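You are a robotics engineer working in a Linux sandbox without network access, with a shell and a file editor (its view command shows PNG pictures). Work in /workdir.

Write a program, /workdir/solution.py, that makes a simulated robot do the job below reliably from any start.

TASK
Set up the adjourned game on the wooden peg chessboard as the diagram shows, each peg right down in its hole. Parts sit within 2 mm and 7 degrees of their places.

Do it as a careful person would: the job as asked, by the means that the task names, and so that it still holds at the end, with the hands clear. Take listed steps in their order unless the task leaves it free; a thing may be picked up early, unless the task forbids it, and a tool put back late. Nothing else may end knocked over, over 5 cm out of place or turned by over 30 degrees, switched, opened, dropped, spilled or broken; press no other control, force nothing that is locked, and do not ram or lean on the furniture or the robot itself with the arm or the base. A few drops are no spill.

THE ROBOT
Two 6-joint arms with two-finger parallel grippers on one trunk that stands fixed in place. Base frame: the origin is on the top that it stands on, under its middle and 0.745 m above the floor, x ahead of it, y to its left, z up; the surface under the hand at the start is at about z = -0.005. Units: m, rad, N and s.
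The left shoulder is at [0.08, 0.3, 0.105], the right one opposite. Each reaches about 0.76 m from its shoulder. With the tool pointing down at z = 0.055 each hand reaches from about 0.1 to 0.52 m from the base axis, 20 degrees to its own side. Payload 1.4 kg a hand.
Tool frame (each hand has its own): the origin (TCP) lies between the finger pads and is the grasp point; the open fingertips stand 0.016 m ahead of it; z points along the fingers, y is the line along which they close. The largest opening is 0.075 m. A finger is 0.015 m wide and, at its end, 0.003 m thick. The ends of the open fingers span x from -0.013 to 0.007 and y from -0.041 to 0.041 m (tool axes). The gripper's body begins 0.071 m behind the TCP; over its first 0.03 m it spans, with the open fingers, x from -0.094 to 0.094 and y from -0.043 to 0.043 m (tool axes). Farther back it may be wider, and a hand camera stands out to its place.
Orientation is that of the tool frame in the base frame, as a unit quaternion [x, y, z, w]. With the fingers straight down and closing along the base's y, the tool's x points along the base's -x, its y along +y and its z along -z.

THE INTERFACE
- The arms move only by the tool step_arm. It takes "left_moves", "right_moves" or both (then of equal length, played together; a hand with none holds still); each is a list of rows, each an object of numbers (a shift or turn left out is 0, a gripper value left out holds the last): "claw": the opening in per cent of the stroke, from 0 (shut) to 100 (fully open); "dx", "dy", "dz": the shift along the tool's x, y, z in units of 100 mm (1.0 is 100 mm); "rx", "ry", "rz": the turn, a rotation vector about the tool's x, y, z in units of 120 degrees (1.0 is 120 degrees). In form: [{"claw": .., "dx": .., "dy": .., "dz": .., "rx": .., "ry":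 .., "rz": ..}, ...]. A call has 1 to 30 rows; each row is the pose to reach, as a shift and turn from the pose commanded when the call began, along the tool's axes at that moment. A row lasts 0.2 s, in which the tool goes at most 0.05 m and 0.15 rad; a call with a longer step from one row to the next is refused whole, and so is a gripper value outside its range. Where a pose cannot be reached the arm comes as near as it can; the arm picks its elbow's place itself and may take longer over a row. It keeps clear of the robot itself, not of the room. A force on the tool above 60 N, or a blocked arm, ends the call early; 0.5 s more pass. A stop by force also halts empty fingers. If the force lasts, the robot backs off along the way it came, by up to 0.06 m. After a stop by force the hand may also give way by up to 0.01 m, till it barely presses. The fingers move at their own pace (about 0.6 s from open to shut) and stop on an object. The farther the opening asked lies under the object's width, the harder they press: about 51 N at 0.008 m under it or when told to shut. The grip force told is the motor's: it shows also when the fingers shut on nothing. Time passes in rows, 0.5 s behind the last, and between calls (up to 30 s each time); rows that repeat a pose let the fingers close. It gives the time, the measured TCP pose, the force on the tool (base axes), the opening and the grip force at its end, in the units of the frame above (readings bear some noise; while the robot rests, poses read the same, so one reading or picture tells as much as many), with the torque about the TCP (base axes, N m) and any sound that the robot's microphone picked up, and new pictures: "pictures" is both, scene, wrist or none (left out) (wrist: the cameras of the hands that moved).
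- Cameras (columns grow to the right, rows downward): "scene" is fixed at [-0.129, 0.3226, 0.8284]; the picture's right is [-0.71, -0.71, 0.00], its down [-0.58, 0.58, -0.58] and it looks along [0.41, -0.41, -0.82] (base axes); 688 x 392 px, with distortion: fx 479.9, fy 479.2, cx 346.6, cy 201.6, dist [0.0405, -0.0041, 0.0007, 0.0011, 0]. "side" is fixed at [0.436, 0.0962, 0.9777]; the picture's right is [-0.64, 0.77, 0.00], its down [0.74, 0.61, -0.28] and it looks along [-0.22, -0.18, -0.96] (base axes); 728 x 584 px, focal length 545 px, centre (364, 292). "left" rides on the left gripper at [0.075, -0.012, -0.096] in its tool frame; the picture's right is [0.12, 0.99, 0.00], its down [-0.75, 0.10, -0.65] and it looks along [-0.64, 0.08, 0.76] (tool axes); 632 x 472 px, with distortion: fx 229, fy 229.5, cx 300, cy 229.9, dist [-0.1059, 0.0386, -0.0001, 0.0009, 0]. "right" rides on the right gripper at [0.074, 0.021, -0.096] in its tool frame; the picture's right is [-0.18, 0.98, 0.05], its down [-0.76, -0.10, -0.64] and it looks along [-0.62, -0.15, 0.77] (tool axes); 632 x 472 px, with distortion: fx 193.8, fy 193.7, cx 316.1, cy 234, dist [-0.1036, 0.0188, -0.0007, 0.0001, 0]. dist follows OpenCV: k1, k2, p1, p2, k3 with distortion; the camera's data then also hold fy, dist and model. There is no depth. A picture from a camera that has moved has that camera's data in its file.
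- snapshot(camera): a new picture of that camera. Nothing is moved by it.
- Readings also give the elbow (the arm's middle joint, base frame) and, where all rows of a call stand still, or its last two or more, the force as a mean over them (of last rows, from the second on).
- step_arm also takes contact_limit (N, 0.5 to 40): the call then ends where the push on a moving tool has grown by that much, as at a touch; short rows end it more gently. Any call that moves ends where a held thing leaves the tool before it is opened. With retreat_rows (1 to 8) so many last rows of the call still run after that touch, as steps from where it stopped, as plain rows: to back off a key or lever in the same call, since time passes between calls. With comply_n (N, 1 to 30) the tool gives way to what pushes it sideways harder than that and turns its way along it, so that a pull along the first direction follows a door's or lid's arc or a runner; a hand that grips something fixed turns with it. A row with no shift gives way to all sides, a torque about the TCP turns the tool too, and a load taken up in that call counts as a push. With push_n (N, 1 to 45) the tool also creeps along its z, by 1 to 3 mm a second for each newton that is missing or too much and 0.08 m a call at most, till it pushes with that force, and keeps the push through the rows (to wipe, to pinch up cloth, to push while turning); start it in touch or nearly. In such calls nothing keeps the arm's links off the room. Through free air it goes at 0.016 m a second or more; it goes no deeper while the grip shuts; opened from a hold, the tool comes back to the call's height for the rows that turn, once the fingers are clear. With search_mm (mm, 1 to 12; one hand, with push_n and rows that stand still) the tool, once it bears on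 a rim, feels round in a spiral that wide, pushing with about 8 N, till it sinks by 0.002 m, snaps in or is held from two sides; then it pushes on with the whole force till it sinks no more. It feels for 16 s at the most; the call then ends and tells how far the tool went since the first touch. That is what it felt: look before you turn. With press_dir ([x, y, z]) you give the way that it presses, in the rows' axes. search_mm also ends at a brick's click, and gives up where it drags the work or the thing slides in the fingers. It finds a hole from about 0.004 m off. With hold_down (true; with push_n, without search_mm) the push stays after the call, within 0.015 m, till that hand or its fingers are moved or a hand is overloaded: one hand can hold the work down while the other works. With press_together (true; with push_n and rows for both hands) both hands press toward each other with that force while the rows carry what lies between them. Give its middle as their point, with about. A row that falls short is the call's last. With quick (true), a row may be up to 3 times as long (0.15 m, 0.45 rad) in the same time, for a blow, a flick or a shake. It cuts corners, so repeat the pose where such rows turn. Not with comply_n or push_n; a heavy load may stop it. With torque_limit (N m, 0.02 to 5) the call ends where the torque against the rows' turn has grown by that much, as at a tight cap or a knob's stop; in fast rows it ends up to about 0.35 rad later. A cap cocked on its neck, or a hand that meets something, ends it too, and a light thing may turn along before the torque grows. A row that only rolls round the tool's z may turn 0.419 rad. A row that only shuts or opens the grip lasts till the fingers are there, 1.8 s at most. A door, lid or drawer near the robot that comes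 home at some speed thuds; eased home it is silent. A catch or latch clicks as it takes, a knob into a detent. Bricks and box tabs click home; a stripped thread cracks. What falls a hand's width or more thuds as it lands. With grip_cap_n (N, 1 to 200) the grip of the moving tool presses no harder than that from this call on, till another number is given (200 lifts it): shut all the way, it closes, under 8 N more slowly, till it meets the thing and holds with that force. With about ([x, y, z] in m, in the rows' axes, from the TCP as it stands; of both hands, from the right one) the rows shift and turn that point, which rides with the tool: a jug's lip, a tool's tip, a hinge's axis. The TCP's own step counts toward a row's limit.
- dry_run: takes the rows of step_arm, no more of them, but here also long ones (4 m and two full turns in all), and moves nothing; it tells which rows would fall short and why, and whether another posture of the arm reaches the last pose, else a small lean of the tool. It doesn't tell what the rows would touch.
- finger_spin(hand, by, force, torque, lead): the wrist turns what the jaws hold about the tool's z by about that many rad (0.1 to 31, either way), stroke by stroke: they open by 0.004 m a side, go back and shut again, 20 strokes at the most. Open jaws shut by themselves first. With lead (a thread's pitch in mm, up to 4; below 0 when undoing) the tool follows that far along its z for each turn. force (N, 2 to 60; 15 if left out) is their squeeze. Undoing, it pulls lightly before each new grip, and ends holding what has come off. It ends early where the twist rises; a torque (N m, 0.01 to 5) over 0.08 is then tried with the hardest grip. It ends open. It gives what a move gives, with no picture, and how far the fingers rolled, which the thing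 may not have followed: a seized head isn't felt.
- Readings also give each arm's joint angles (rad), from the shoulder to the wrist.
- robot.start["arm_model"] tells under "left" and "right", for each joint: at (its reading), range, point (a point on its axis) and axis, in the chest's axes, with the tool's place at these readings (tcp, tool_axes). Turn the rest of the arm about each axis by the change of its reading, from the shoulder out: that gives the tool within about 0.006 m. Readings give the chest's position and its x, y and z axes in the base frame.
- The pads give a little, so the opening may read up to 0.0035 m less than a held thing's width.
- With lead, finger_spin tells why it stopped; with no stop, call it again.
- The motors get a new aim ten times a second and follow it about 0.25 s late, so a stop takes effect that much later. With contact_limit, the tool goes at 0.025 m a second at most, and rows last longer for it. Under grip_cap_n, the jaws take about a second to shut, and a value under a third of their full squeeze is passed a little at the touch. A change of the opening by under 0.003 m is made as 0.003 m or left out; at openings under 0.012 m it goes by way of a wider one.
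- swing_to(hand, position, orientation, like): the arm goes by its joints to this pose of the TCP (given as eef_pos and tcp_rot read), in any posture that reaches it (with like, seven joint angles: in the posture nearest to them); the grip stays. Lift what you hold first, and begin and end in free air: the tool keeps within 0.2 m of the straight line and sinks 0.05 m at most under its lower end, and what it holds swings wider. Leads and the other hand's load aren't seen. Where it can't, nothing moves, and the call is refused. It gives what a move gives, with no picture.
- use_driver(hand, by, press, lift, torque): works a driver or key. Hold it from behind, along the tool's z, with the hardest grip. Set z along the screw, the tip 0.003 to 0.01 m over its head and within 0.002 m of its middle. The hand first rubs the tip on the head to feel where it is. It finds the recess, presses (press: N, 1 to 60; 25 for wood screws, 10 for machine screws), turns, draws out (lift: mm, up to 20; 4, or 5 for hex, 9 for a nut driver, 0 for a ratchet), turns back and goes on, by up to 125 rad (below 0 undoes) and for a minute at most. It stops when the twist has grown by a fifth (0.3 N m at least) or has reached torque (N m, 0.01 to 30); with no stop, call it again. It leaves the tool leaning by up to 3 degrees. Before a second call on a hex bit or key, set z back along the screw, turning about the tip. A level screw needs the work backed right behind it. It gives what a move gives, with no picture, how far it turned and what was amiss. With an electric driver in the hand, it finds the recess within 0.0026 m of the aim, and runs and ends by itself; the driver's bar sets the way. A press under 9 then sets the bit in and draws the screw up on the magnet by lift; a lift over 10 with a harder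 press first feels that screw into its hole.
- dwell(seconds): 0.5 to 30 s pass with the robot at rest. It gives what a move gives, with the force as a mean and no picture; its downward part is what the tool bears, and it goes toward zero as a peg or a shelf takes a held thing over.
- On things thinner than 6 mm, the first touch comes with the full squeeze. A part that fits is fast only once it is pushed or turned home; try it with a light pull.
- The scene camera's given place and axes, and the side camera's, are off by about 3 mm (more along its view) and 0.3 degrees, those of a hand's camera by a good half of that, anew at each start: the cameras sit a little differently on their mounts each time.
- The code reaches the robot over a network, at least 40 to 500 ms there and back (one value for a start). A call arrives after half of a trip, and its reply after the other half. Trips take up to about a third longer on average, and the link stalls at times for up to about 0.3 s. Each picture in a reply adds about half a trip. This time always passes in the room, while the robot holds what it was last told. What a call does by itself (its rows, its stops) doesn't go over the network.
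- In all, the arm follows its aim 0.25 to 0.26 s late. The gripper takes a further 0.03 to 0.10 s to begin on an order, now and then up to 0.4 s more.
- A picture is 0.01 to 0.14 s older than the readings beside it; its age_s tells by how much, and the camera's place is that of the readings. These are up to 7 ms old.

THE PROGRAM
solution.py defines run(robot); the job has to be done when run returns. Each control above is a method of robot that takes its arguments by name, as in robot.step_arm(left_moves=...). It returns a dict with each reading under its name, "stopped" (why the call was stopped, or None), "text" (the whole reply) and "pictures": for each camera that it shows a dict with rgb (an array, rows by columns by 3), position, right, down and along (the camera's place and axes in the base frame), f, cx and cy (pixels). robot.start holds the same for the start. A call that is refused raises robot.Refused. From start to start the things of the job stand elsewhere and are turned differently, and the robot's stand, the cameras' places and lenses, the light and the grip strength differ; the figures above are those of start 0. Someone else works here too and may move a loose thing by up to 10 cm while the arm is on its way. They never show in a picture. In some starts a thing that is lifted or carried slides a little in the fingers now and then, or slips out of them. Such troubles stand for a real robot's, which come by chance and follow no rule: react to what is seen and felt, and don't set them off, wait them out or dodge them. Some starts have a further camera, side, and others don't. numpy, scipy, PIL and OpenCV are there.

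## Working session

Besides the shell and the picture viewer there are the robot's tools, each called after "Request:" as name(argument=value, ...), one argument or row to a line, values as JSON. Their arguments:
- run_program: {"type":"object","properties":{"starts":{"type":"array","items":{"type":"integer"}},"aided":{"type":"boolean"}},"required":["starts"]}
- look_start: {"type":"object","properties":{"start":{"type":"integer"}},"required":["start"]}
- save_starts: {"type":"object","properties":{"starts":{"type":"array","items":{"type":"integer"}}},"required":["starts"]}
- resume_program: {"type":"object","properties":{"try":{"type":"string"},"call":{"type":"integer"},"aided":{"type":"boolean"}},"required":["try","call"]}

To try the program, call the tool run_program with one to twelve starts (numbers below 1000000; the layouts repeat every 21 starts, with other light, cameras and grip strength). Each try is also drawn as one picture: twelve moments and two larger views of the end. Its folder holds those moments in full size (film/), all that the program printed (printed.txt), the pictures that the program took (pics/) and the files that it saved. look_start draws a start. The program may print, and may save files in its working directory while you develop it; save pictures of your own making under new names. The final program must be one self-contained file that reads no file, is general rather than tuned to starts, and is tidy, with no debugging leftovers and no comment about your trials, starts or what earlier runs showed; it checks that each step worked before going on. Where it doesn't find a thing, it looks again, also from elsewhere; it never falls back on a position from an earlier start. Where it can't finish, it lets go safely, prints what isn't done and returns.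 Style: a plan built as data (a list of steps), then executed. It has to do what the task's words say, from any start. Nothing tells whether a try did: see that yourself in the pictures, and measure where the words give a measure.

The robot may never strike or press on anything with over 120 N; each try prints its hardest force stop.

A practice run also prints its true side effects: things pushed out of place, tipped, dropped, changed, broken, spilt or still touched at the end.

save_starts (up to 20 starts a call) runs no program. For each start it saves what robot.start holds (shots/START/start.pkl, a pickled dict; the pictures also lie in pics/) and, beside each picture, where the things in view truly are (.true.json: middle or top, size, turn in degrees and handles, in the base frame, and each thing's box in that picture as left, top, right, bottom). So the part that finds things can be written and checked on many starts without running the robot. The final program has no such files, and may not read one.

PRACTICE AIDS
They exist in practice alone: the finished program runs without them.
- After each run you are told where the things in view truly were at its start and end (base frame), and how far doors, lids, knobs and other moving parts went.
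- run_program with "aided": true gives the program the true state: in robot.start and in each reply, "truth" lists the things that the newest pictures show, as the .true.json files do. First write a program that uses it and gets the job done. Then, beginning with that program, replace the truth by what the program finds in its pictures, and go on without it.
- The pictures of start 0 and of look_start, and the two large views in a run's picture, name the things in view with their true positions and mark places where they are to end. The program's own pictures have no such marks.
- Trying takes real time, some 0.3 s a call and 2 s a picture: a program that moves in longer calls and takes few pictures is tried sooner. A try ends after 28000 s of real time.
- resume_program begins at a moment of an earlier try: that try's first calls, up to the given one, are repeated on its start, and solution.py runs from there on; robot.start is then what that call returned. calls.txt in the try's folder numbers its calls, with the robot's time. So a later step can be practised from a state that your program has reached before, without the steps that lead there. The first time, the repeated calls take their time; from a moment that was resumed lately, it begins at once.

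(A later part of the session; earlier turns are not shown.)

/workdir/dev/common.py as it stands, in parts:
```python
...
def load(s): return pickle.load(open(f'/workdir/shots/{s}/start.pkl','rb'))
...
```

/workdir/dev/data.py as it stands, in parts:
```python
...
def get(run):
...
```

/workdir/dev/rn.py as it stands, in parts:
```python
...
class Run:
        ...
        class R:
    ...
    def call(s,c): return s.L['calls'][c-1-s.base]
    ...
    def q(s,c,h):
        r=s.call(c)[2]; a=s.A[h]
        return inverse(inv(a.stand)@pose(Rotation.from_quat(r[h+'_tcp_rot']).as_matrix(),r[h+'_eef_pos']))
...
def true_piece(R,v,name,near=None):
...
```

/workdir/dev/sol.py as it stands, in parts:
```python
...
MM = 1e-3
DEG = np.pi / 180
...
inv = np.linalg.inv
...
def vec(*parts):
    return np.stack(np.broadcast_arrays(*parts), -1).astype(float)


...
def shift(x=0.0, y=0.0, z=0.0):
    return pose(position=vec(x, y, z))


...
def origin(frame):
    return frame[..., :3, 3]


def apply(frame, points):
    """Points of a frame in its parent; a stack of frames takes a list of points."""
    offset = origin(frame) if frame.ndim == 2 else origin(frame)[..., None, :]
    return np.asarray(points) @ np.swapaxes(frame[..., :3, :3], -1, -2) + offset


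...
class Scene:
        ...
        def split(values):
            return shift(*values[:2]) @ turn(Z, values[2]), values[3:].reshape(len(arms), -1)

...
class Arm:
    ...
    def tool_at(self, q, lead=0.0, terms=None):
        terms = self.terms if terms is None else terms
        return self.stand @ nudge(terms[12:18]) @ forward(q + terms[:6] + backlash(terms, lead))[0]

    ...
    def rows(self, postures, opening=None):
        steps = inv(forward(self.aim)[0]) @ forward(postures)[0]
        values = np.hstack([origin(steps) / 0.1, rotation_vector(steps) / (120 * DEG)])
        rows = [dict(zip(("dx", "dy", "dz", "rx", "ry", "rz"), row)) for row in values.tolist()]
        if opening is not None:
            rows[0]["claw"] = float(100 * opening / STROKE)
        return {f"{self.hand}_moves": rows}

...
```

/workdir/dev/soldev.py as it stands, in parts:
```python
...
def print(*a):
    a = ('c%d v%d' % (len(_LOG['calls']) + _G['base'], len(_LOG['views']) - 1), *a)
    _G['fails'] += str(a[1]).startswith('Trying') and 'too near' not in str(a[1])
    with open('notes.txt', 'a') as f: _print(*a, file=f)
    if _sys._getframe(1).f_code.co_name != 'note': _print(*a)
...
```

```bash
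cd /workdir
ls runs/025_start159; cat src/60_arm.py; cat build.py; cat dev/hooks.py
```

```text
calls.txt
ck
film
film.png
log.pkl
notes.txt
pics
printed.txt
solution.py


# ---------------------------------------------------------------- an arm

# Expected size of each calibration term: joint offsets, backlash, base pose, camera mount.
TERM_SPREAD = np.repeat([0.05, 0.003, 0.02, 0.005, 0.004, 0.003], [6, 6, 3, 3, 3, 3])
REST = np.array([0.0, -0.3, 1.75, 1.5, 0.0, 0.0])
FINGER_LEVELS = np.array([16, 12, 8, 3, -3, -10, -18, -27, -36, -45, -55]) * MM


def backlash(terms, lead):
    """How far the joints are from their readings when the command is ahead by lead."""
    return terms[6:12] * np.tanh(lead / 0.003)


class Arm:
    """Moves one arm in the world frame and keeps its calibration up to date."""

    def __init__(self, robot, hand, scene):
        self.robot, self.hand, self.scene = robot, hand, scene
        self.stand = pose(position=ARM_BASE[hand])
        self.terms = np.zeros(len(TERM_SPREAD))
        self.sightings = []
        self.held = None        # a Piece whose frame is given in the tool's frame
        self.barred = []        # postures at which a try has failed
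        self.random = np.random.default_rng(0)
        self.rest = REST
        self.take_readings(robot.start)
        self.aim = self.q
        self.send_to(self.q)
        picture = self.call("snapshot", camera=hand)["pictures"][hand]
        self.lens = Lens(picture)
        self.given_mount = inv(self.stand @ forward(self.q)[0]) @ camera_pose(picture)

    # Where the arm is.

    def tool_at(self, q, lead=0.0, terms=None):
        terms = self.terms if terms is None else terms
        return self.stand @ nudge(terms[12:18]) @ forward(q + terms[:6] + backlash(terms, lead))[0]

    def joints_at(self, q):
        return apply(self.stand @ nudge(self.terms[12:18]), forward(q + self.terms[:6])[1])

    def solve(self, tool):
        return inverse(inv(self.stand @ nudge(self.terms[12:18])) @ tool) - self.terms[:6]

    def solve_leaning(self, tool):
        """Like solve, but lets the fingers lean outward as far as the wrist needs."""
        across = np.cross(unit((origin(tool) - origin(self.stand)) * [1, 1, 0]), Z)
        leans = turn(across, np.arange(0, 50, 2) * DEG)[:, :3, :3]
        q = self.solve(pose(leans @ tool[:3, :3], origin(tool)))
        return q[np.argmax(np.minimum(joint_margin(q * [0, 1, 1, 1, 0, 0]), 0.02))]

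    @property
    def other(self):
        return next(arm for arm in self.scene.arms if arm is not self)

    @property
    def tool(self):
        return self.tool_at(self.q, self.aim - self.q)

    @property
    def mount(self):
        return self.given_mount @ nudge(self.terms[18:])

    def hand_spheres(self, opening, held):
        finger = finger_points(opening, FINGER_LEVELS, 0.004)
        groups = [(finger, np.zeros(len(finger))), (finger * [1, -1, 1], np.zeros(len(finger))),
                  (HAND_BODY[:, :3], HAND_BODY[:, 3]), (apply(self.mount, [-0.01 * Z]), [0.024])]
        if held is not None:
            groups.append(held.spheres())
        return tuple(np.concatenate(column) for column in zip(*groups))

    def gaps(self, q, opening, held, solids):
        """Least gap, up to 3 cm, from forearm, hand and load to the solids and the upper arm."""
        q = np.reshape(q, (-1, 6))
        centres, radii = self.hand_spheres(opening, held)
        hand = apply(self.tool_at(q), centres)
        shoulder, elbow, wrist, _ = np.moveaxis(self.joints_at(q)[:, None], 2, 0)
        gap = (Rod(shoulder, elbow, 0.038).distance(hand) - radii).min(1, initial=0.03)
        points = np.concatenate([hand, *np.linspace(elbow, wrist, 6)], 1)
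        radii = np.append(radii, np.full(6, 0.04))
        cells = np.append(np.floor(centres / 0.04) @ [1, 32, 1024], 0.5 + np.arange(6) // 2)
        for cell in np.unique(cells) if len(q) else ():
            group, radius = points[:, cells == cell], radii[cells == cell]
            middle = group.mean(1)
            bound = (length(group[0] - middle[0]) + radius).max()
            for solid in solids:
                near = solid.distance(middle) - bound < gap
                if near.any():
                    gap[near] = np.minimum(gap[near], (solid.distance(group[near]) - radius).min(1))
        return gap

    def rods(self, q):
        """The arm as an obstacle to the other one."""
        shoulder, elbow, pitch, wrist = self.joints_at(q)
        body, tips, camera = apply(self.tool_at(q), [(-0.044, 0, -0.07), (-0.015, 0, -0.01),
                                                     origin(self.mount)])
        return [Rod(shoulder, elbow, 0.045), Rod(elbow, pitch, 0.045), Rod(pitch, wrist, 0.055),
                Rod(wrist, body, 0.065), Rod(body, tips, 0.035), Rod(body, camera, 0.03)]

    def free_picture(self, opening, gripper=np.eye(4)):
        """1 where a gripper at this pose in the tool's frame leaves the picture free, else 0."""
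        covered = np.zeros(self.lens.shape, np.uint8)
        parts = [finger_points(opening, np.linspace(*span, 4), 0.02) * [1, side, 1]
                 for span in zip(FINGER[:, 0], FINGER[1:, 0]) for side in (1, -1)]
        parts += [vec(*combinations([-0.094, 0.009], [-0.05, 0, 0.05], [-0.055, -0.09])),
                  vec(*combinations([-0.044, -0.014], [-0.032, 0.032], [-0.09, -0.16]))]
        for part in parts:
            fill_hull(covered, self.lens.pixels(apply(inv(self.mount) @ gripper, part)))
        covered[[0, -1], :] = covered[:, [0, -1]] = 1
        return 1 - cv2.dilate(covered, np.ones((3, 3), np.uint8))

    def misfit(self):
        """A function of the terms and a shift of the world that rates all board sightings."""
        q, lead, seen, known = (np.array(column) for column in zip(*self.sightings))
        under_tool = apply(inv(known), origin(self.tool_at(q))[:, None])[:, 0]
        probe = shift(*np.clip(under_tool[:, :2], -0.08, 0.08).T)
        seen, known = seen @ probe, known @ probe
        spread = 0.004 * length(origin(seen))[:, None]

        def errors(terms, world_shift=np.eye(4)):
            error = inv(world_shift @ known) @ self.tool_at(q, lead, terms) @ self.given_mount \
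                @ nudge(terms[18:]) @ seen
            error = np.hstack([origin(error) / spread, rotation_vector(error) / 0.003])
            return np.append(error / (1 + length(error)[:, None] ** 2 / 25) ** 0.35,
                             terms / TERM_SPREAD)

        return errors

    def scatter(self):
        """How badly the second worst board sighting fits the calibration."""
        errors = self.misfit()(self.terms)[:-len(self.terms)] if len(self.sightings) > 1 else np.zeros(12)
        return np.sort(length(errors.reshape(-1, 6)))[-2]

    def look(self):
        """Takes a picture; where the board shows, it updates the calibration or the board's pose."""
        view = View(self, self.call("snapshot", camera=self.hand)["pictures"][self.hand])
        self.q, known, trusted = view.q, self.scene.board, self.scene.anchored and len(self.sightings) >= 4
        board = sight_board(view, known, trusted)
        if board is None:
            return view
        view.board_in_camera = inv(view.pose) @ board
        if known is None or trusted and view.shows_moved(known, board):
            self.scene.move_board(levelled_board(board))
        self.sightings.append((view.q, view.lead, view.board_in_camera, self.scene.board))
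        if self.scene.anchored:
            self.terms = least_squares(self.misfit(), self.terms, x_scale=TERM_SPREAD, max_nfev=8).x
        else:
            self.scene.anchor()
        view.refresh()
        return view

    # Motion.

    def call(self, control, **arguments):
        try:
            return getattr(self.robot, control)(**arguments)
        except self.robot.Refused as refusal:
            raise Failed(f"{control} was refused: {refusal}") from refusal

    def take_readings(self, reply):
        rotation = Rotation.from_quat(reply[f"{self.hand}_tcp_rot"]).as_matrix()
        self.q = inverse(inv(self.stand) @ pose(rotation, reply[f"{self.hand}_eef_pos"]))
        self.opening = reply[f"{self.hand}_grip_width"]
        self.motor_angles = reply[f"{self.hand}_joint angles"]

    def send_to(self, q):
        """Commands a nearby posture outright, so that rows have a known pose to start from."""
        q = np.clip(q, JOINT_MIN, JOINT_MAX)
        tool = self.stand @ forward(q)[0]
        with suppress(self.robot.Refused):      # close to the other arm, the last command stands
            self.finish(q, self.robot.swing_to(
                hand=self.hand, position=origin(tool).tolist(), like=list(self.motor_angles),
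                orientation=Rotation.from_matrix(tool[:3, :3]).as_quat().tolist()))

    def finish(self, aim, reply):
        self.take_readings(reply)
        held_back = "out of reach" in reply["text"]
        self.aim = self.q if reply["stopped"] or held_back else aim
        if self.held and self.opening < 0.002:
            lost, self.held = self.held, None
            raise Failed(f"the {lost} slipped from the fingers")
        if reply["stopped"]:
            raise Failed(reply["stopped"])
        if held_back:
            raise OutOfReach(f"the {self.hand} hand came too near the robot")

    def rows(self, postures, opening=None):
        steps = inv(forward(self.aim)[0]) @ forward(postures)[0]
        values = np.hstack([origin(steps) / 0.1, rotation_vector(steps) / (120 * DEG)])
        rows = [dict(zip(("dx", "dy", "dz", "rx", "ry", "rz"), row)) for row in values.tolist()]
        if opening is not None:
            rows[0]["claw"] = float(100 * opening / STROKE)
        return {f"{self.hand}_moves": rows}

    def play(self, postures, opening=None, **options):
        """Goes through the postures, one row each."""
        postures = np.clip(postures, JOINT_MIN, JOINT_MAX)
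        for batch in np.array_split(postures, -(-len(postures) // 30)):
            self.finish(batch[-1], self.call("step_arm", **self.rows(batch, opening), **options))

    def set_opening(self, opening, **options):
        self.play([self.aim] * 2, opening, **options)

    def between(self, *postures):
        """Rows along straight lines in joint space."""
        rows = []
        for start, end in zip(postures, postures[1:]):
            tools = forward(np.linspace(start, end, 9))[0]
            steps = inv(tools[:-1]) @ tools[1:]
            count = max(8 * length(origin(steps)).max() / 0.025, abs(end - start).max() / 0.12,
                        8 * length(rotation_vector(steps)).max() / 0.13)
            rows.extend(np.linspace(start, end, int(count) + 2)[1:])
        return np.array(rows)

    def line(self, target, step=0.008):
        """Moves the tool straight to a pose, each joint sent ahead by what friction holds back."""
        start = self.tool
        move = inv(start) @ target
        move = np.append(rotation_vector(move), origin(move))
        count = 1 + int(max(length(move[:3]) / 0.08, length(move[3:]) / step))
        path = np.array([self.solve_leaning(start @ nudge(move * (k + 1) / count)) for k in range(count)])
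        way, lead = path[-1] - self.solve(start), (self.aim - self.q) / DEAD_BAND
        ahead = np.sign(way) * np.clip(np.sign(way) * lead, 0.8, 1.6)
        lead = DEAD_BAND * np.where(abs(way) > 0.0007, ahead, np.clip(lead, -0.5, 0.5))
        postures = [self.aim, *(path + lead - backlash(self.terms, lead))]
        self.play(self.between(*postures))
        if abs(self.aim - self.q).max() > 0.12:
            self.play(self.between(self.aim, *postures[-2::-1]))
            raise Failed(f"the {self.hand} hand met something")

    def settle(self, target, tolerance, back=Z):
        """Closes in on a pose from the side back, anew until the tool is in line with it.

        tolerance holds along the tool's x and y, and for stopping short.
        """
        aim = target
        for attempt in range(6):
            for distance in [0.012] * (attempt > 0) + [0.006, 0]:
                self.line(pose(position=distance * back) @ aim)
            miss = origin(self.tool) - origin(target)
            short = miss @ back
            miss -= short * back
            share = length(np.append(miss @ target[:3, :2], max(short, 0)) / tolerance)
            if share < 1 + attempt / 4:
                return
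            aim = pose(position=-0.35 * miss - np.clip(short, 0, 0.002) * back) @ aim
        if length(miss) > 0.004 or short > 0.004:
            raise Failed(f"the {self.hand} hand is held off its way")

    def choose_rest(self):
        """Swivels the resting posture away from the other arm as far as there is room."""
        postures = REST + np.outer(np.linspace(0.75, 0, 6) * np.sign(self.stand[1, 3]), np.eye(6)[0])
        self.rest = postures[np.minimum(self.scene.clearance(self, postures, STROKE, alone=True), 0.025).argmax()]

    def raised(self, tool):
        """The pose straight above from which the hand and its load pass over everything."""
        centres, radii = self.hand_spheres(self.opening, self.held)
        return shift(z=max(0, SAFE_HEIGHT + 0.02 - (apply(tool, centres)[:, 2] - radii).min())) @ tool

    def rise(self):
        self.line(self.raised(self.tool), 0.012)

    def go_above(self, tool, opening=None):
        """Goes over a pose and makes sure that the controller will let the hand down to it."""
        self.barred.append(self.solve(tool))
        self.travel(self.solve_leaning(self.raised(tool)), opening)
        way = np.linspace(self.aim, self.solve(shift(z=-0.008) @ tool), 5)[1:]
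        if "fall short" in self.call("dry_run", **self.rows(way))["text"]:
            raise OutOfReach(f"the {self.hand} hand would come too near the robot")
        self.barred.pop()

    def travel(self, goal, opening=None):
        """Goes to a posture through free air, by a detour where the straight way is blocked."""
        start = self.aim
        ends = [tip for tip in origin(self.tool_at(np.array([start, goal]))) if tip[2] < 0.17]

        def gaps(postures):
            return self.scene.clearance(self, postures, max(self.opening, opening or 0), self.held,
                                        SAFE_HEIGHT - 0.01, known_free=ends)

        needed = min(0.012, gaps([start, goal]).min() - 0.002)
        blend = self.random.uniform(0, 1, (400, 6))
        detours = start + blend * (goal - start) + self.random.normal(0, 0.3, blend.shape)
        detours = np.vstack([np.clip(detours, JOINT_MIN + 0.03, JOINT_MAX - 0.03), REST, self.rest])
        detours = detours[np.argsort(length(detours - start) + length(detours - goal))]

        def routes():
            yield []
            free = detours[gaps(detours) > 0.025]
            yield from ([detour] for detour in free[:40])
            yield from ([a, REST, b] for a, b in zip(free[:20], free[::-1]))

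        for route in routes():
            rows = self.between(start, *route, goal)
            if gaps(rows).min() >= needed:
                self.play(rows, opening)
                self.send_to(goal)
                if (abs(self.aim - self.q) > 3 * DEAD_BAND + 0.02).any():
                    self.send_to(self.q)
                    raise Failed(f"the {self.hand} arm did not get where it was sent")
                return
        raise OutOfReach(f"no free way for the {self.hand} arm")
import glob,sys
s=''.join(open(f).read() for f in sorted(glob.glob('/workdir/src/*.py')))
import re
clean=re.sub(r'\n *note\(.*','',s)
open('/workdir/dev/sol.py','w').write(clean)
dev=s+open('/workdir/dev/devlog.py').read().replace("exec(open('/workdir/dev/hooks.py').read())",open('/workdir/dev/hooks.py').read())
open('/workdir/dev/soldev.py','w').write(dev)
if 'lib' not in sys.argv: open('/workdir/solution.py','w').write(clean if 'final' in sys.argv else dev)
_MAXT, _MAXF = 4500, 8
```

```bash
cd /workdir; for d in runs/021_start16 runs/022_start{14,16,2,8} runs/023_start124 runs/025_start159; do echo == $d; f=$(ls $d/*.txt | grep -v -E 'printed|calls'); grep -h -E " (move|pick|grip|held|side|pushed) |slipped" $f | grep -B5 "queen slipped" | cut -c1-200 | grep -E "queen|grip|pushed"; done
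```

```text
== runs/021_start16
c754 v100   pick red queen score 0.47>0.59 d [-0.6  0.3 -0.1]  err[-1.8 -0.2  0.6] tilt 94/93
c762 v100   grip [-0.4  0.2 -1.1] 18.9
c765 v100 Trying anew: the red queen slipped from the fingers
c792 v107   pick red queen score 0.60>0.59 d [-0.8 -0.4 -0. ]  err[-1.1 -1.3  0.4] tilt 94/93
c803 v107   grip [-0.1 -0.5  0.1] 13.7
c806 v107 Trying anew: the red queen slipped from the fingers
== runs/022_start14
c716 v102   pick cream queen score 0.61>0.55 d [-0.1  1.9  0. ]  err[-0.3 -1.1 -0.1] tilt 94/93
c721 v102   grip [-0.1  0.7 -1.1] 18.3
c774 v112   pick cream queen score 0.80>0.67 d [0.6 0.9 0.1]  err[ 0.4 -1.1 -0.8] tilt 92/93
c779 v112   grip [ 1.3  0.6 -1.8] 13.9
c782 v112 Trying anew: the cream queen slipped from the fingers
== runs/022_start16
c827 v104   pick red queen score 0.55>0.61 d [-0.2 -0.1 -0.1]  err[-2.2 -0.9  0.7] tilt 93/93
c832 v104   grip [ 0.1  0.9 -0.1] 13.5
c835 v104 Trying anew: the red queen slipped from the fingers
== runs/022_start2
c778 v97   pick red queen score 0.57>0.75 d [ 0.5 -0.6 -0.2]  err[ 0.5  1.  -0.1] tilt 93/93
c783 v97   grip [-0.4  0.8 -1. ] 13.6
c785 v97 Trying anew: the red queen slipped from the fingers
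== runs/022_start8
c861 v112   pick red queen score 0.69>0.64 d [ 0.7 -1.3 -0.1]  err[ 0.5  0.6 -0.1] tilt 93/93
c869 v112   grip [-1.1  1.8 -2.1] 13.7
c883 v113   pushed [ 2.5 -4.  -1.4] [2.9 0.5 3.9]
c890 v114 Trying anew: the red queen slipped from the fingers
== runs/023_start124
c637 v94   grip [ 0.5  0.1 -0.6] 12.3
c680 v99   pick cream queen score 0.55>0.55 d [ 3.1 -2.7 -0. ]  err[ 1.6  0.6 -0.2] tilt 93/93
c688 v99   grip [ 0.3 -0.8 -0.1] 13.8
c690 v99 Trying anew: the cream queen slipped from the fingers
c728 v106   pick cream queen score 0.58>0.48 d [ 2.  -0.9 -0.1]  err[1.3 0.5 2.6] tilt 93/93
c736 v106   grip [ 0.   0.6 -0.1] 13.6
c737 v106 Trying anew: the cream queen slipped from the fingers
== runs/025_start159
c679 v97   grip [-0.9  1.1 -2.9] 12.3
c721 v102   pick cream queen score 0.48>0.63 d [-1.8  0.3  0.1]  err[-310.3   62.9    1.2] tilt 94/93
c726 v102   grip [ 0.2  0.2 -0.5] 13.9
c728 v102 Trying anew: the cream queen slipped from the fingers
c1181 v162   pick cream queen score 0.62>0.33 d [-0.7 -1.3 -0. ]  err[-142.4  293.2  -31.2] tilt 93/0
c1189 v162   grip [-0.2 -0.3  0.4] 12.5
c1191 v162 Trying anew: the cream queen slipped from the fingers
```

```bash
cd /workdir/dev; cat devlog.py | head -90; grep -h " move " ../runs/025_start159/notes.txt | tail -4 | cut -c1-220
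```

```text
# ==== dev logging (not part of the final program)
import pickle as _pickle, time as _time, traceback as _tb, sys as _sys, copy as _copy, os as _os
_LOG = dict(calls=[], views=[], events=[]); _G = dict(job=None, truth=[], base=0)
_G.update(t0=_time.time(), fails=0); _MAXT, _MAXF = 2700, 3
class _Abort(BaseException): pass
class _Rec:
    def __init__(s, r): s._r = r; s.start = r.start; s.Refused = r.Refused
    def __getattr__(s, n):
        def f(**k):
            try: r = getattr(s._r, n)(**k)
            except s.Refused as e: _LOG['calls'].append((n, k, str(e))); print('REFUSED', n, str(e)[:200]); raise
            _LOG['calls'].append((n, k, dict(r, truth=r.get('truth') if n == 'snapshot' else None, pictures={h: dict(p, rgb=None) for h, p in r['pictures'].items()})))
            if _time.time() - _G['t0'] > _MAXT or _G['fails'] > _MAXF: raise _Abort()
            if r.get('truth') and n == 'snapshot': _G['truth'] = r['truth']
            t = r['text'].split('time_s')[0].strip()
            if n != 'snapshot' and t and 'every row' not in t: print('  [robot]', t[:200])
            return r
        return f
_init, _refresh = View.__init__, View.refresh
def _vinit(s, *a):
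    s.meta = dict(n=len(_LOG['views']), call=len(_LOG['calls']), tag=_sys._getframe(2).f_code.co_name, hand=a[0].hand, held=_pk(a[0].held), pieces=[_pk(p) for p in a[0].scene.pieces]); s.n = s.meta['n']
    _LOG['views'].append(s.meta); _init(s, *a)
def _vrefresh(s):
    _refresh(s); s.meta.update(pose=s.pose, tool=s.tool, q=s.q, lead=s.lead, opening=s.opening, board_in_camera=s.board_in_camera, terms=s.arm.terms, board=s.arm.scene.board)
View.__init__, View.refresh = _vinit, _vrefresh
_pk = lambda p: p and (p.colour, p.kind, p.frame, p.score)
_print = print
def print(*a):
    a = ('c%d v%d' % (len(_LOG['calls']) + _G['base'], len(_LOG['views']) - 1), *a)
    _G['fails'] += str(a[1]).startswith('Trying') and 'too near' not in str(a[1])
    with open('notes.txt', 'a') as f: _print(*a, file=f)
    if _sys._getframe(1).f_code.co_name != 'note': _print(*a)
np.set_printoptions(precision=1, suppress=True, linewidth=200)
def _terr(p):
    "error of a piece against the truth"
    for t in _G['truth']:
        if 'chessboard' in t['name']: _G['tb'] = t
    b, sc = _G.get('tb'), _G['job'].scene
    T = [t for t in _G['truth'] if t['name'].startswith(f'{p.colour} peg {p.kind}')]
    if not b or not T: return ''
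    k = np.round((heading(sc.board[:3, 0]) - b['yaw'] * DEG) / (np.pi / 2)); W = sc.board @ turn(Z, -k * np.pi / 2) @ inv(shift(*b['centre'][:2], b['centre'][2] + .011) @ turn(Z, b['yaw'] * DEG))
    t = min(T, key=lambda t: length(apply(W, t['centre']) - p.middle))
    yaw = ' yaw %.0f' % ((t['yaw'] - b['yaw'] - k * 90 + 180) % 360 - 180) if p.kind == 'knight' else ''
    return yaw + f" err{(p.middle - apply(W, t['centre'])) / MM} tilt {np.degrees(np.arccos(min(1, p.axis[2]))):.0f}/{t['tilt']}"
def note(tag, *a):
    if tag in ('pick', 'put', 'check'):
        d = (a[1].middle - a[0].middle) / MM
        if tag != 'check' or a[1].score < .3 or length(d) > 1.5: print(' ', tag, a[0], 'score %.2f>%.2f' % (a[0].score, a[1].score), 'd', d, _terr(a[1]))
    elif tag in ('held', 'side', 'pivot'):
        _LOG['views'][-1].update(fit=_pk(a[1].moved(a[0].tool)), prior=_pk(a[0].held.moved(a[0].tool)), holder=(a[0].tool, a[0].opening))
        print(' ', tag, 'score %.2f' % a[1].score, 'dtip', (a[1].at(0) - a[0].held.at(0)) / MM, 'sl %.0f' % (slant_of(a[1]) / DEG), 'w %.1f' % (a[0].opening / MM), _terr(a[1].moved(a[0].tool)))
    elif tag == 'found': print('found', ' '.join('%s%s:%.2f/%.2f' % (p.colour[0], p.kind[:2], p.score, l) for p, l in a[0]))
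    elif tag == 'move':
        m = a[0]; print('MOVE', m.piece, 'abcdefgh'[a[1][0]] + str(a[1][1] + 1), m.arm.hand, 'cost %.1f' % m.cost, 'h%.0f slant%.0f' % (m.grip.height / MM, m.grip.slant / DEG), 'pad', m.grip.pad[::2] / MM, 'w%.0f' % (m.grip.width / MM), 'open %.0f' % (m.pick.opening / MM), 'swing' * (m.swing_to is not None), 'stopover' * (len(m.places) > 1), 'at', m.piece.middle / MM)
    elif tag == 'gain':
        if a[0].colour == a[1].colour and a[0].kind != a[1].kind and a[2] > -.1: print('  gain', a[0], a[1], '%.2f' % a[2])
    elif tag == 'trace': print(_tb.format_exc()); _G['fails'] += 1
    elif tag == 'left':
        if a[0]: print('  LEFT', a[0], a[0].middle / MM, a[0].axis)
    else: print(' ', tag, *a)
_fill = Job.fill
def _sfill(s, sq):
    r = [a.robot for a in s.arms]
    for a in s.arms: a.robot = None
    st = dict(scene={k: v for k, v in vars(s.scene).items() if k not in ('arms', 'pieces', 'trays')}, trays=[(b.frame, b.size is FOAM_SIZE) for b in s.scene.trays], pieces=[_pk(p) for p in s.scene.pieces], position=s.position,
              arms=[{k: v for k, v in vars(a).items() if k in ('terms', 'sightings', 'aim', 'q', 'opening', 'motor_angles', 'given_mount', 'random', 'rest')} for a in s.arms])
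    for a, x in zip(s.arms, r): a.robot = x
    _os.makedirs('ck', exist_ok=True); _pickle.dump(st, open('ck/%d.pkl' % (len(_LOG['calls']) + _G['base']), 'wb'))
    return _fill(s, sq)
Job.fill = _sfill
_jinit = Job.__init__
def _ji(s, r): _G['job'] = s; _jinit(s, r)
Job.__init__ = _ji
exec(open('/workdir/dev/hooks.py').read())
_run = run
def run(robot):
    t = _time.time(); c = _time.process_time()
    try: _run(_Rec(robot))
    except _Abort: print('ABORTED; open', len(_G['job'].open_squares()))
    finally:
        sc = _G['job'].scene
        _pickle.dump(dict(start=robot.start, calls=_LOG['calls'], views=_LOG['views'], board=sc.board, site=sc.site, card=sc.card, trays=[(b.frame, b.size) for b in sc.trays], terms={a.hand: a.terms for a in sc.arms}), open('log.pkl', 'wb'))
        import resource; print('real %.0f cpu %.0f MB %.0f' % (_time.time() - t, _time.process_time() - c, resource.getrusage(0).ru_maxrss / 1e3))
```

```bash
cd /workdir/dev; cat > qs.py <<'E'
import glob,re,pickle,numpy as np,sys
kind=sys.argv[1]; rows=[]
for d in sorted(glob.glob('../runs/02[1-5]_*')):
    try: N=open(d+'/notes.txt').read().splitlines(); L=pickle.load(open(d+'/log.pkl','rb'))
    except Exception as e: continue
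    idx=[i for i,l in enumerate(N) if ' MOVE ' in l]+[len(N)]
    for a,b in zip(idx,idx[1:]):
        m=re.search(r'MOVE (\w+) (\w+) \w+ (\w+) cost \S+ h(\d+) slant(\S+) pad \[(.*?)\](.*) at',N[a])
        if m[2]!=kind: continue
        g=[l for l in N[a:b] if '   grip ' in l]
        if not g: continue
        c=int(g[0].split()[0][1:]); h=m[3]; sl=[int(l.split()[0][1:])-c for l in N[a:b] if 'slipped' in l or 'left the tool' in l]
        W=[(r[h+'_grip_width']*1e3,r[h+'_grip_force']) for n,k,r,*_ in L['calls'][c-1:c+4] if isinstance(r,dict) and h+'_grip_width' in r]
        held=[l.split('held')[1].split(' err')[0] for l in N[a:b] if '   held ' in l][:1]
        rows.append((('swing' in m[7]),int(m[4]),int(m[5]),'%s %s c%d pad[%s] miss%s w %s F%.0f %s %s'%(d[8:].replace('_start','_'),h[0],c,' '.join(m[6].split()),re.search(r'\[.*\]',g[0])[0].replace('  ',' '),' '.join('%.1f'%w[0] for w in W[:4]),W[0][1],'SLIP+%d'%sl[0] if sl else '',re.sub(r'score \S+ dtip | w .*','',held[0]) if held else '')))
for r in sorted(rows): print(int(r[0]),*r[1:])
E
python qs.py queen
```

```text
0 12 90 021_19 r c1013 pad[-1. 10.] miss[-0.7 0.7 0.3] w 18.4 18.4 18.0 18.0 F36  
0 12 90 023_124 r c890 pad[-1. 7.] miss[-1.4 0. -0.8] w 18.1 18.1 18.1 18.1 F34  
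0 12 90 024_143 r c873 pad[2. 11.] miss[-0.3 -0.1 -1.1] w 18.9 18.9 18.9 18.9 F33  
0 12 100 021_18 r c917 pad[-1. 10.] miss[-0.1 -0.5 -1.8] w 18.4 18.4 18.4 18.4 F33  
0 12 100 022_14 r c721 pad[-2.5 9.5] miss[-0.1 0.7 -1.1] w 18.3 18.3 18.3 18.3 F33  
0 12 100 022_8 r c821 pad[-2.5 9.5] miss[ 0.3 0.2 -0.4] w 18.7 18.7 18.7 18.7 F33  
0 12 100 023_114 l c996 pad[2. 11.] miss[ 0.5 -0.1 0.7] w 18.2 18.2 18.2 18.2 F33  
0 12 100 023_119 r c733 pad[-2.5 9.5] miss[-0.2 0.2 -0.1] w 18.8 18.8 18.8 18.8 F35  
0 12 100 023_122 r c1399 pad[-4.5 11.] miss[ 0.8 -0.5 -0.2] w 18.3 18.3 18.3 18.3 F32  
0 12 110 021_16 r c762 pad[-4. 11.] miss[-0.4 0.2 -1.1] w 18.9 18.9 18.9 0.0 F31 SLIP+3 
0 12 110 025_159 l c1228 pad[-2.5 9.5] miss[1.2 0.3 0.2] w 18.0 18.0 18.0 18.0 F30  
0 28 0 022_14 l c887 pad[2. 11.] miss[-1.1 -1.5 0.6] w 56.1 56.1 56.1 55.9 F35  
0 28 0 022_20 r c1001 pad[-2.5 9.5] miss[ 0.1 -0.3 0.2] w 56.2 56.2 56.2 56.2 F35  
0 41 -120 021_10 l c698 pad[2. 11.] miss[-1. -0.6 -1.2] w 12.9 12.9 12.9 12.9 F31  
0 41 -120 022_18 r c1265 pad[2. 11.] miss[ 0.  1.2 -1.3] w 13.2 13.2 13.2 13.2 F34  
0 41 -120 024_136 l c733 pad[2. 11.] miss[-1.7 1. -0.8] w 13.2 13.2 13.2 13.2 F31  
0 41 -110 024_130 r c869 pad[-4.5 11.] miss[-0.5 0.4 -0.6] w 12.8 12.8 12.8 12.8 F34  
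0 41 -100 023_112 r c782 pad[2. 11.] miss[-0.1 -0.1 -1.1] w 14.0 14.0 14.0 14.0 F34  
0 41 -10 024_138 l c1064 pad[-1. 7.] miss[-1.9 0.3 -0.5] w 13.1 13.1 13.1 13.1 F31   [-1.9  0.1  0.5] sl -10
0 41 -10 025_147 r c1113 pad[-1. 7.] miss[-0.4 0.5 -1.6] w 13.5 13.5 13.5 13.5 F30   [-0.6 -0.6  0.1] sl -10
0 41 -10 025_153 r c1110 pad[-1. 7.] miss[ 0.4 -0.5 -0.1] w 13.5 13.4 13.4 13.4 F33   [-1.1 -0.2 -0.6] sl -10
0 41 -10 025_155 l c1272 pad[-1. 7.] miss[ 0.1 -0.2 -0.6] w 13.2 13.2 13.2 13.2 F36   [-1.9 -0.4 -0. ] sl -10
0 41 -10 025_159 l c904 pad[-1. 7.] miss[1.5 0.1 0.4] w 13.6 13.6 13.6 13.6 F30   [-0.6 -0.   0.1] sl -10
0 41 -10 025_159 r c1417 pad[-1. 7.] miss[-0.5 -0.1 -0.3] w 13.2 13.2 13.2 13.2 F32   [-1.   1.  -0.1] sl -9
0 41 80 022_16 r c904 pad[-4.5 11.] miss[-0.8 0.5 -1.3] w 13.7 13.7 13.7 13.7 F32  
0 41 80 024_131 l c683 pad[2. 11.] miss[-0.4 -0.3 -1.2] w 12.9 12.9 12.9 12.9 F33  
0 41 90 021_13 r c808 pad[-4. 11.] miss[ 0.4 -0. -1.4] w 13.7 13.7 13.7 13.7 F31  
0 41 90 022_2 r c819 pad[-2.5 9.5] miss[ 0.7 -0.4 -0.6] w 13.3 13.3 13.3 13.3 F34  
0 41 90 023_114 r c1099 pad[-2.5 9.5] miss[-0.5 -0.1 -0.3] w 13.3 13.3 13.3 13.3 F35  
0 41 90 024_136 r c843 pad[-2.5 9.5] miss[-1.4 1.5 -1.5] w 13.4 13.4 13.4 13.4 F32  
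0 41 90 024_139 r c826 pad[-2.5 9.5] miss[-1.1 -0.2 -0.2] w 13.4 13.4 13.4 13.4 F30  
0 41 100 022_16 r c832 pad[-4. 12.5] miss[ 0.1 0.9 -0.1] w 13.5 13.5 13.5 0.0 F31 SLIP+3 
0 41 100 022_6 r c706 pad[-4.5 11.] miss[ 0.2 -0. -0.5] w 13.6 13.6 13.6 13.6 F32  
0 41 100 025_153 r c749 pad[-4.5 11.] miss[-0.8 -0.2 -0.8] w 14.2 14.2 14.2 14.2 F33  
0 51 70 025_159 l c1189 pad[2.5 12.5] miss[-0.2 -0.3 0.4] w 12.5 12.4 0.0 0.0 F28 SLIP+2 
1 51 -120 021_12 l c739 pad[-1. 10.] miss[-0.1 0.9 -1.4] w 13.9 13.9 13.9 13.9 F13   [0.2 1.5 0.5] sl -120
1 51 -120 021_16 r c896 pad[-1. 10.] miss[-0.9 0.4 -0.5] w 13.9 13.9 13.9 13.9 F9   [-0.6 -0.9 -0.6] sl -120
1 51 -120 021_4 r c747 pad[2. 11.] miss[-0.8 -0.2 0.7] w 13.6 13.6 13.6 13.6 F12   [0.3 0.6 0.9] sl -119
1 51 -110 021_4 l c691 pad[-1. 10.] miss[-0.7 1.3 -2.5] w 13.6 13.6 13.6 13.6 F12   [ 1.2 -0.  -0.3] sl -111
1 51 -110 023_124 l c736 pad[-2.5 9.5] miss[ 0.  0.6 -0.1] w 13.6 0.0 0.0 0.0 F14 SLIP+1 
1 51 -110 024_127 l c847 pad[-2.5 9.5] miss[-1.5 -0.9 -1.5] w 13.7 13.7 13.7 13.7 F11   [ 2.3 -2.8 -0.3] sl -110
1 51 -110 024_130 l c812 pad[-2.5 9.5] miss[ 0.4 0.3 -0.7] w 13.8 13.8 13.8 13.8 F9   [ 1.5  0.4 -1.6] sl -111
1 51 -100 021_10 r c745 pad[-1. 10.] miss[ 1.1 0.3 -1.8] w 14.0 14.0 14.0 14.0 F7   [ 0.1 -0.  -1.6] sl -101
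1 51 -100 021_13 l c733 pad[-1. 10.] miss[-1.4 0.1 -2.3] w 13.7 13.7 13.7 13.7 F10   [ 0.1  0.7 -0.8] sl -100
1 51 -100 021_13 r c871 pad[-1. 10.] miss[ 0.4 0.8 -0.6] w 13.7 13.7 13.7 13.7 F14   [-1.4  2.2  0.2] sl -99
1 51 -100 021_15 l c837 pad[-1. 10.] miss[-0.1 -1.1 -1.1] w 13.7 13.7 13.7 13.7 F11   [ 0.6 -1.5 -0.3] sl -100
1 51 -100 021_18 l c836 pad[-1. 10.] miss[0.1 0.1 0.4] w 13.8 13.8 13.8 13.8 F7   [-0.3 -1.1 -1.4] sl -100
1 51 -100 022_1 l c1067 pad[-2.5 9.5] miss[-0.3 -1.2 -2.2] w 13.9 13.9 13.9 13.9 F9   [ 1.7 -0.8 -1. ] sl -100
1 51 -100 022_14 r c1236 pad[-2.5 9.5] miss[ 0. -0.3 -1.7] w 14.1 14.1 14.1 14.1 F6   [ 0.7  5.1 -0.8] sl -100
1 51 -100 022_14 r c934 pad[-2.5 9.5] miss[-0.6 -1.1 -0.7] w 13.7 13.7 13.7 13.7 F13   [ 1.3 -0.2  0.3] sl -99
1 51 -100 022_16 l c741 pad[-2.5 9.5] miss[-1.6 -0.4 -0.9] w 13.7 13.9 13.9 13.9 F11   [ 0.8 -1.4 -0.8] sl -101
1 51 -100 022_16 r c966 pad[-2.5 9.5] miss[ 0.3 0.8 -1.2] w 13.9 13.7 13.7 13.7 F9   [ 0.2 -2.7 -0. ] sl -100
1 51 -100 022_18 l c1017 pad[-2.5 9.5] miss[-0.3 0.6 -0.8] w 13.8 13.8 13.8 13.8 F13   [ 0.3 -0.3 -0.5] sl -100
1 51 -100 022_18 r c1168 pad[-2.5 9.5] miss[-0.  0.4 0.2] w 13.8 13.8 13.8 13.8 F11   [ 1.1  0.9 -1.8] sl -101
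1 51 -100 022_2 l c723 pad[-2.5 9.5] miss[-0.1 -0.8 -1.3] w 14.0 14.0 14.0 14.0 F11   [-0.9 -3.3 -0.9] sl -100
1 51 -100 022_2 l c783 pad[-2.5 9.5] miss[-0.4 0.8 -1. ] w 13.6 13.6 0.7 0.7 F11 SLIP+2 
1 51 -100 022_20 l c937 pad[-2.5 9.5] miss[-0.  0.1 -1. ] w 13.7 13.7 13.7 13.7 F10   [ 1.4 -0.7 -0.8] sl -100
1 51 -100 022_20 r c1055 pad[-2.5 9.5] miss[-0.3 -0.3 -1.9] w 13.9 13.9 13.9 13.9 F12   [-0.2 -0.5 -0. ] sl -100
1 51 -100 022_6 r c746 pad[-2.5 9.5] miss[-1.2 0.6 -0.8] w 13.6 13.6 13.6 13.6 F10   [-1.   3.2 -1. ] sl -100
1 51 -100 022_8 l c762 pad[-2.5 9.5] miss[-0.2 -0.1 -2. ] w 14.1 14.1 14.1 14.1 F9   [ 0.1 -1.7  0.4] sl -99
1 51 -100 022_8 l c869 pad[-2.5 9.5] miss[-1.1 1.8 -2.1] w 13.7 13.7 13.7 13.7 F11 SLIP+21  [1.3 1.4 0.4] sl -100
1 51 -100 023_116 l c729 pad[-2.5 9.5] miss[ 0.5 0.3 -0.2] w 13.8 13.8 13.8 13.8 F11   [ 0.7 -1.7 -1.7] sl -101
1 51 -100 023_119 r c793 pad[-2.5 9.5] miss[ 0.3 1.1 -0.7] w 13.9 13.9 13.9 13.9 F9   [ 0.4 -1.3 -0.7] sl -100
1 51 -100 023_122 l c1336 pad[-2.5 9.5] miss[ 0.7 -1.1 -1.2] w 13.8 13.8 13.8 13.8 F8   [-0.8 -1.1 -0.2] sl -100
1 51 -100 023_124 l c1221 pad[-2.5 9.5] miss[ 0.2 0.2 -0.4] w 13.8 13.8 13.8 13.8 F10   [ 0.9 -0.7 -0.5] sl -100
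1 51 -100 024_129 r c749 pad[-2.5 9.5] miss[-0.3 -0.2 -1.6] w 14.0 14.0 14.0 14.0 F10   [-0.8  0.6 -1.8] sl -101
1 51 -100 024_130 r c925 pad[-2.5 9.5] miss[-0.9 -0.3 -0.6] w 13.8 13.8 13.8 13.8 F12   [ 0.8 -0.5 -0.3] sl -100
1 51 -100 024_131 l c726 pad[-2.5 9.5] miss[ 0.1 -0.1 -1.9] w 13.7 13.7 13.7 13.7 F12   [ 0.3  0.8 -0.9] sl -101
1 51 -100 024_136 l c777 pad[-2.5 9.5] miss[-0.1 -0.5 -0.5] w 13.7 13.7 13.7 13.7 F12   [ 0.7 -1.5 -1.6] sl -101
1 51 -100 024_139 l c757 pad[-2.5 9.5] miss[-1.8 -0.2 -1.8] w 14.0 14.0 14.0 14.0 F12   [ 0.6  1.4 -1.1] sl -101
1 51 -100 024_143 l c810 pad[-2.5 9.5] miss[ 0.5 -2.1 -1.5] w 13.8 13.8 13.8 13.8 F11   [ 1.  -0.5 -1.4] sl -101
1 51 -100 025_153 r c798 pad[-2.5 9.5] miss[-0.2 0.2 -1.1] w 13.7 13.7 13.7 13.7 F12   [-0.3 -0.2  0.2] sl -100
1 51 -100 025_153 r c858 pad[-2.5 9.5] miss[ 0.3 1.2 -1.7] w 12.5 12.5 12.5 12.5 F11   [0.5 0.2 0. ] sl -100
1 51 -100 025_155 l c898 pad[-2.5 9.5] miss[-0.1 -0.2 -1. ] w 13.9 13.9 13.9 13.9 F8   [ 0.2 -2.3 -1.2] sl -100
1 51 -100 025_155 r c955 pad[-4.5 11.] miss[ 0.1 0. -0.4] w 13.2 13.2 13.2 13.2 F11   [ 0.8 -0.2 -1.6] sl -101
1 51 -100 025_159 r c1269 pad[-2.5 9.5] miss[ 1.2 0.1 -0.8] w 12.6 12.6 12.6 12.6 F12   [-0.3  0.6 -1.4] sl -100
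1 51 -90 021_12 l c882 pad[-1. 10.] miss[ 1. -2. -2.2] w 13.9 13.9 13.9 13.9 F7   [-0.1 -2.5  1.8] sl -89
1 51 -90 021_15 r c893 pad[-1. 10.] miss[ 0.7 -0.1 -1. ] w 13.7 13.7 13.7 13.7 F10   [-0.3  1.8  0.6] sl -90
1 51 -90 021_16 l c693 pad[-1. 10.] miss[-0.3 -0.  0.1] w 14.0 14.0 14.0 14.0 F10   [-1.2 -1.4 -0.6] sl -90
1 51 -90 021_19 l c1195 pad[-1. 10.] miss[ 0.7 -0. -2. ] w 13.7 13.7 13.7 13.7 F8   [-0.1 -1.8  7.2] sl -82
1 51 -90 021_19 l c954 pad[-1. 10.] miss[-1.7 1.3 -2. ] w 14.0 14.0 14.0 14.0 F6   [ 1.   1.1 -1.4] sl -91
1 51 -90 022_14 r c779 pad[-2.5 9.5] miss[ 1.3 0.6 -1.8] w 13.9 13.9 13.9 0.0 F8 SLIP+3 
1 51 -90 022_18 r c1323 pad[-2.5 9.5] miss[-0.9 1.5 -2. ] w 13.8 13.8 13.8 13.8 F11   [ 0.2 -1.   0.3] sl -90
1 51 -90 022_2 r c863 pad[-2.5 9.5] miss[-0.4 -0.3 -0.3] w 13.6 13.6 13.6 13.6 F12   [ 0.5  0.2 -0.1] sl -90
1 51 -90 022_6 r c818 pad[-2.5 9.5] miss[-0. -0.1 -1.7] w 13.6 13.6 13.6 13.6 F13   [-1.1 -0.3  0.4] sl -90
1 51 -90 022_8 l c926 pad[-2.5 9.5] miss[-0.1 -0.3 0. ] w 13.9 13.9 14.9 14.1 F8   [-7.7 -4.1 27.7] sl -58
1 51 -90 023_105 l c829 pad[-2.5 9.5] miss[ 0.1 0.4 -0.3] w 13.7 13.7 13.7 13.7 F9   [-0.2 -0.8 -0.8] sl -90
1 51 -90 023_105 r c765 pad[-2.5 9.5] miss[-0.1 -1.5 -1.2] w 14.0 14.0 14.0 14.0 F8   [-0.2 -1.9 -2.4] sl -92
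1 51 -90 023_112 l c724 pad[-2.5 9.5] miss[-1.3 -0.1 -1.2] w 14.2 14.2 14.2 14.2 F6   [ 0.3  0.5 -0.7] sl -91
1 51 -90 023_112 r c826 pad[-2.5 9.5] miss[ 0.5 -1.6 -2.2] w 13.6 13.6 13.6 13.6 F12   [-1.  -2.2 -1.4] sl -91
1 51 -90 023_114 l c1042 pad[-2.5 9.5] miss[-0.3 -0.8 -1.3] w 13.9 13.9 13.9 13.9 F9   [ 0.7 -2.8 -1.9] sl -91
1 51 -90 023_114 l c1157 pad[-4.5 11.] miss[-0.6 -0. -0.9] w 13.9 13.9 13.9 13.9 F13   [ 0.1  0.6 -0.3] sl -90
1 51 -90 023_119 r c851 pad[-2.5 9.5] miss[-0.9 -0.7 -0.7] w 14.1 14.1 14.1 14.1 F12   [-0.5  1.2 -0.9] sl -91
1 51 -90 023_120 l c905 pad[-4.5 11.] miss[0.3 0. 0.8] w 13.8 13.8 13.8 13.8 F10   [-0.2 -0.9 -1.5] sl -90
1 51 -90 023_120 r c965 pad[-2.5 9.5] miss[ 0.6 -0.1 -0.8] w 14.0 14.0 14.0 14.0 F6   [-0.6 -0.5 -1.3] sl -91
1 51 -90 023_122 r c1458 pad[-2.5 9.5] miss[-0.6 -0.2 0.4] w 13.8 13.8 13.8 13.8 F10   [ 1.4  0.7 -0.6] sl -90
1 51 -90 023_124 l c688 pad[-2.5 9.5] miss[ 0.3 -0.8 -0.1] w 13.8 13.8 0.0 0.0 F8 SLIP+2 
1 51 -90 023_124 l c935 pad[-2.5 9.5] miss[-0.1 -0.6 -0.1] w 13.6 13.6 13.6 13.6 F14   [ 1.4  0.  -0.1] sl -90
1 51 -90 024_129 r c816 pad[-2.5 9.5] miss[-0.9 0.4 -0.1] w 14.0 14.0 14.0 14.0 F12   [-0.8  0.6 -0.3] sl -90
1 51 -90 024_131 r c790 pad[-2.5 9.5] miss[ 1.  2.1 -1.9] w 14.1 14.1 14.1 14.1 F6   [ 1.5 -1.1 -0.7] sl -91
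1 51 -90 024_136 r c882 pad[-2.5 9.5] miss[0.4 0.6 0.1] w 14.0 14.0 14.0 14.0 F6   [ 0.2  1.4 -0.6] sl -90
1 51 -90 024_138 l c935 pad[-2.5 9.5] miss[-0.4 0.6 -0.3] w 12.8 12.8 12.8 12.8 F11   [ 0.8  0.4 -0.9] sl -91
1 51 -90 024_139 r c885 pad[-2.5 9.5] miss[-0.6 -0.2 -0.8] w 13.7 13.7 13.7 13.7 F9   [ 0.1  0.  -0.4] sl -90
1 51 -90 024_143 r c930 pad[-2.5 9.5] miss[ 0.2 0.6 -0.7] w 13.8 13.8 13.8 13.8 F11   [ 0.2 -1.6 -1.6] sl -91
1 51 -90 025_147 l c858 pad[-2.5 9.5] miss[-0.2 -1.3 -0.6] w 14.0 14.0 14.0 14.0 F8   [-2.4 -0.6  0.7] sl -89
1 51 -90 025_159 l c726 pad[-4.5 11.] miss[ 0.2 0.2 -0.5] w 13.9 13.9 0.0 0.0 F8 SLIP+2 
1 51 -80 021_12 r c802 pad[-1. 10.] miss[-1. -0.7 -2.1] w 13.9 13.9 13.9 13.9 F8   [ 0.6 -1.6 -0.2] sl -80
1 51 -80 021_18 r c1237 pad[-1. 10.] miss[-1.6 1.6 0.9] w 13.5 13.5 13.5 13.5 F12   [-9.4  6.2 19.4] sl -56
1 51 -80 022_1 r c1132 pad[-4.5 11.] miss[ 0.5 -0.4 -0.2] w 14.2 14.2 14.2 14.2 F11   [ 0.4 -0.9  0.6] sl -80
1 51 -80 023_116 r c789 pad[-2.5 9.5] miss[-1.3 -0.6 -0.9] w 13.8 13.8 13.8 13.8 F8   [-0.2 -1.7  0.2] sl -80
1 51 -80 024_127 r c913 pad[-4.5 11.] miss[-0.4 -0.3 0.1] w 14.3 14.3 14.3 14.3 F11   [-0.1 -0.8  0.5] sl -80
1 51 -80 024_138 r c998 pad[-2.5 9.5] miss[-1.2 -0.5 -0.3] w 13.8 13.8 13.8 13.8 F8   [ 0.9  0.1 -0.3] sl -80
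1 51 -80 025_159 r c830 pad[-2.5 9.5] miss[ 1. -0.6 -1.2] w 13.6 13.6 13.6 13.6 F12   [ 0.5 -1.5 -0.1] sl -80
1 51 -70 021_10 r c816 pad[-1. 10.] miss[ 1. -0.1 -0.1] w 13.6 13.6 13.6 13.6 F12   [-0.7 -0.1  0.1] sl -70
1 51 -70 021_16 r c803 pad[-1. 10.] miss[-0.1 -0.5 0.1] w 13.7 13.7 13.7 0.5 F10 SLIP+3 
1 51 -60 025_147 l c788 pad[-2.5 9.5] miss[-0.9 1.2 -0.2] w 13.8 13.8 13.8 13.8 F9   [ 0.4  1.  -1.7] sl -61
```

```bash
cd /workdir/dev; cat > qs2.py <<'E'
import glob,re,sys
from rn import *
rows=[]
for d in sorted(glob.glob('../runs/02[1-5]_*')):
    try: N=open(d+'/notes.txt').read().splitlines(); R=Run(d[8:])
    except Exception as e: print(d,e); continue
    idx=[i for i,l in enumerate(N) if ' MOVE ' in l]+[len(N)]
    for a,b in zip(idx,idx[1:]):
        m=re.search(r'MOVE (\w+) (\w+) \w+ (\w+) cost \S+ h(\d+) slant(\S+) pad \[(.*?)\](.*) at',N[a])
        g=[l for l in N[a:b] if '   grip ' in l]
        if not g or 'swing' not in m[7] or m[2] not in('queen','king'): continue
        c,n=(int(x[1:]) for x in g[0].split()[:2]); h=m[3]; sl=[int(l.split()[0][1:])-c for l in N[a:b] if 'slipped' in l or 'left the tool' in l]
        M=R.L['views'][n]; v=type('V',(),dict(call=M['call']+R.base,truth=R.call(M['call']+R.base)[2].get('truth'))); R.sc.board=M['board']
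        A=R.A[h]; A.terms=M['terms']; T=A.tool_at(R.q(c,h))
        t=true_piece(R,v,m[1]+' peg',origin(T@shift(x=.02)))
        if t is None: continue
        p,t=t; H=max(t['size']); ax=vec(np.cos(t['wyaw']+np.pi/2),np.sin(t['wyaw']+np.pi/2),0); ax*=-np.sign(ax@T[:3,0]); ax=ax*np.sin(t['tilt']*DEG)+Z*np.cos(t['tilt']*DEG)
        k=t['name'].split()[2]; 
        if k not in('queen','king'): continue
        rim=p+ax*H*({'queen':51.5/57,'king':53/64}[k]-.5)
        rows.append((k,sl[0] if sl else 0,*apply(inv(T),rim)/MM,H/MM,np.degrees(np.arcsin(ax@T[:3,1])),T[2,1],d[8:],c))
pickle.dump(rows,open('qs2.pkl','wb'))
for k in('queen','king'):
    X=np.array([r[2:8] for r in rows if r[0]==k and not r[1]]); print(k,len(X)); print(np.percentile(X*[1,1,1,1,1,57],[0,10,50,90,100],axis=0))
for r in rows:
    if r[1]: print(r[:2],np.array(r[2:8])*[1,1,1,1,1,57],r[8:])
E
python qs2.py
```

```text
queen 74
[[ -6.7 -17.3   5.6  57.  -48.7 -11.8]
 [ -5.4  -2.6   6.   57.   -2.6  -0.4]
 [ -3.1  -0.3   7.5  57.    0.    0.1]
 [ -0.3   1.8   9.8  57.    1.7   0.4]
 [  6.8   6.1  12.8  57.   12.2  17.9]]
king 71
[[-8.7 -4.9  5.7 64.  -9.8 -6.2]
 [-5.1 -2.1  6.7 64.  -2.4 -0.4]
 [-3.1 -0.2  7.8 64.  -0.5  0. ]
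 [-1.2  1.7  9.6 64.   1.8  0.3]
 [ 3.   9.6 11.6 64.  26.6 11.2]]
('king', 14) [ 2.1 -2.5 13.1 64.   1.2 12.5] ('021_start12', 946)
('queen', 3) [-4.8 -3.6  6.7 57.  -5.3  0.2] ('021_start16', 803)
('queen', 3) [-0.4  0.5  5.9 57.  -0.8 -0.4] ('022_start14', 779)
('queen', 2) [-4.8 -0.6  9.  57.  -0.2 -0.3] ('022_start2', 783)
('queen', 21) [-4.3  1.9  7.1 57.   0.9 -0.2] ('022_start8', 869)
('queen', 2) [-5.1  1.5  8.1 57.   1.7 -0.3] ('023_start124', 688)
('queen', 1) [-3.5  1.1 12.6 57.   1.7  0.2] ('023_start124', 736)
('king', 2) [-7.8 -1.5 10.2 64.   2.4 12.4] ('025_start159', 726)
```

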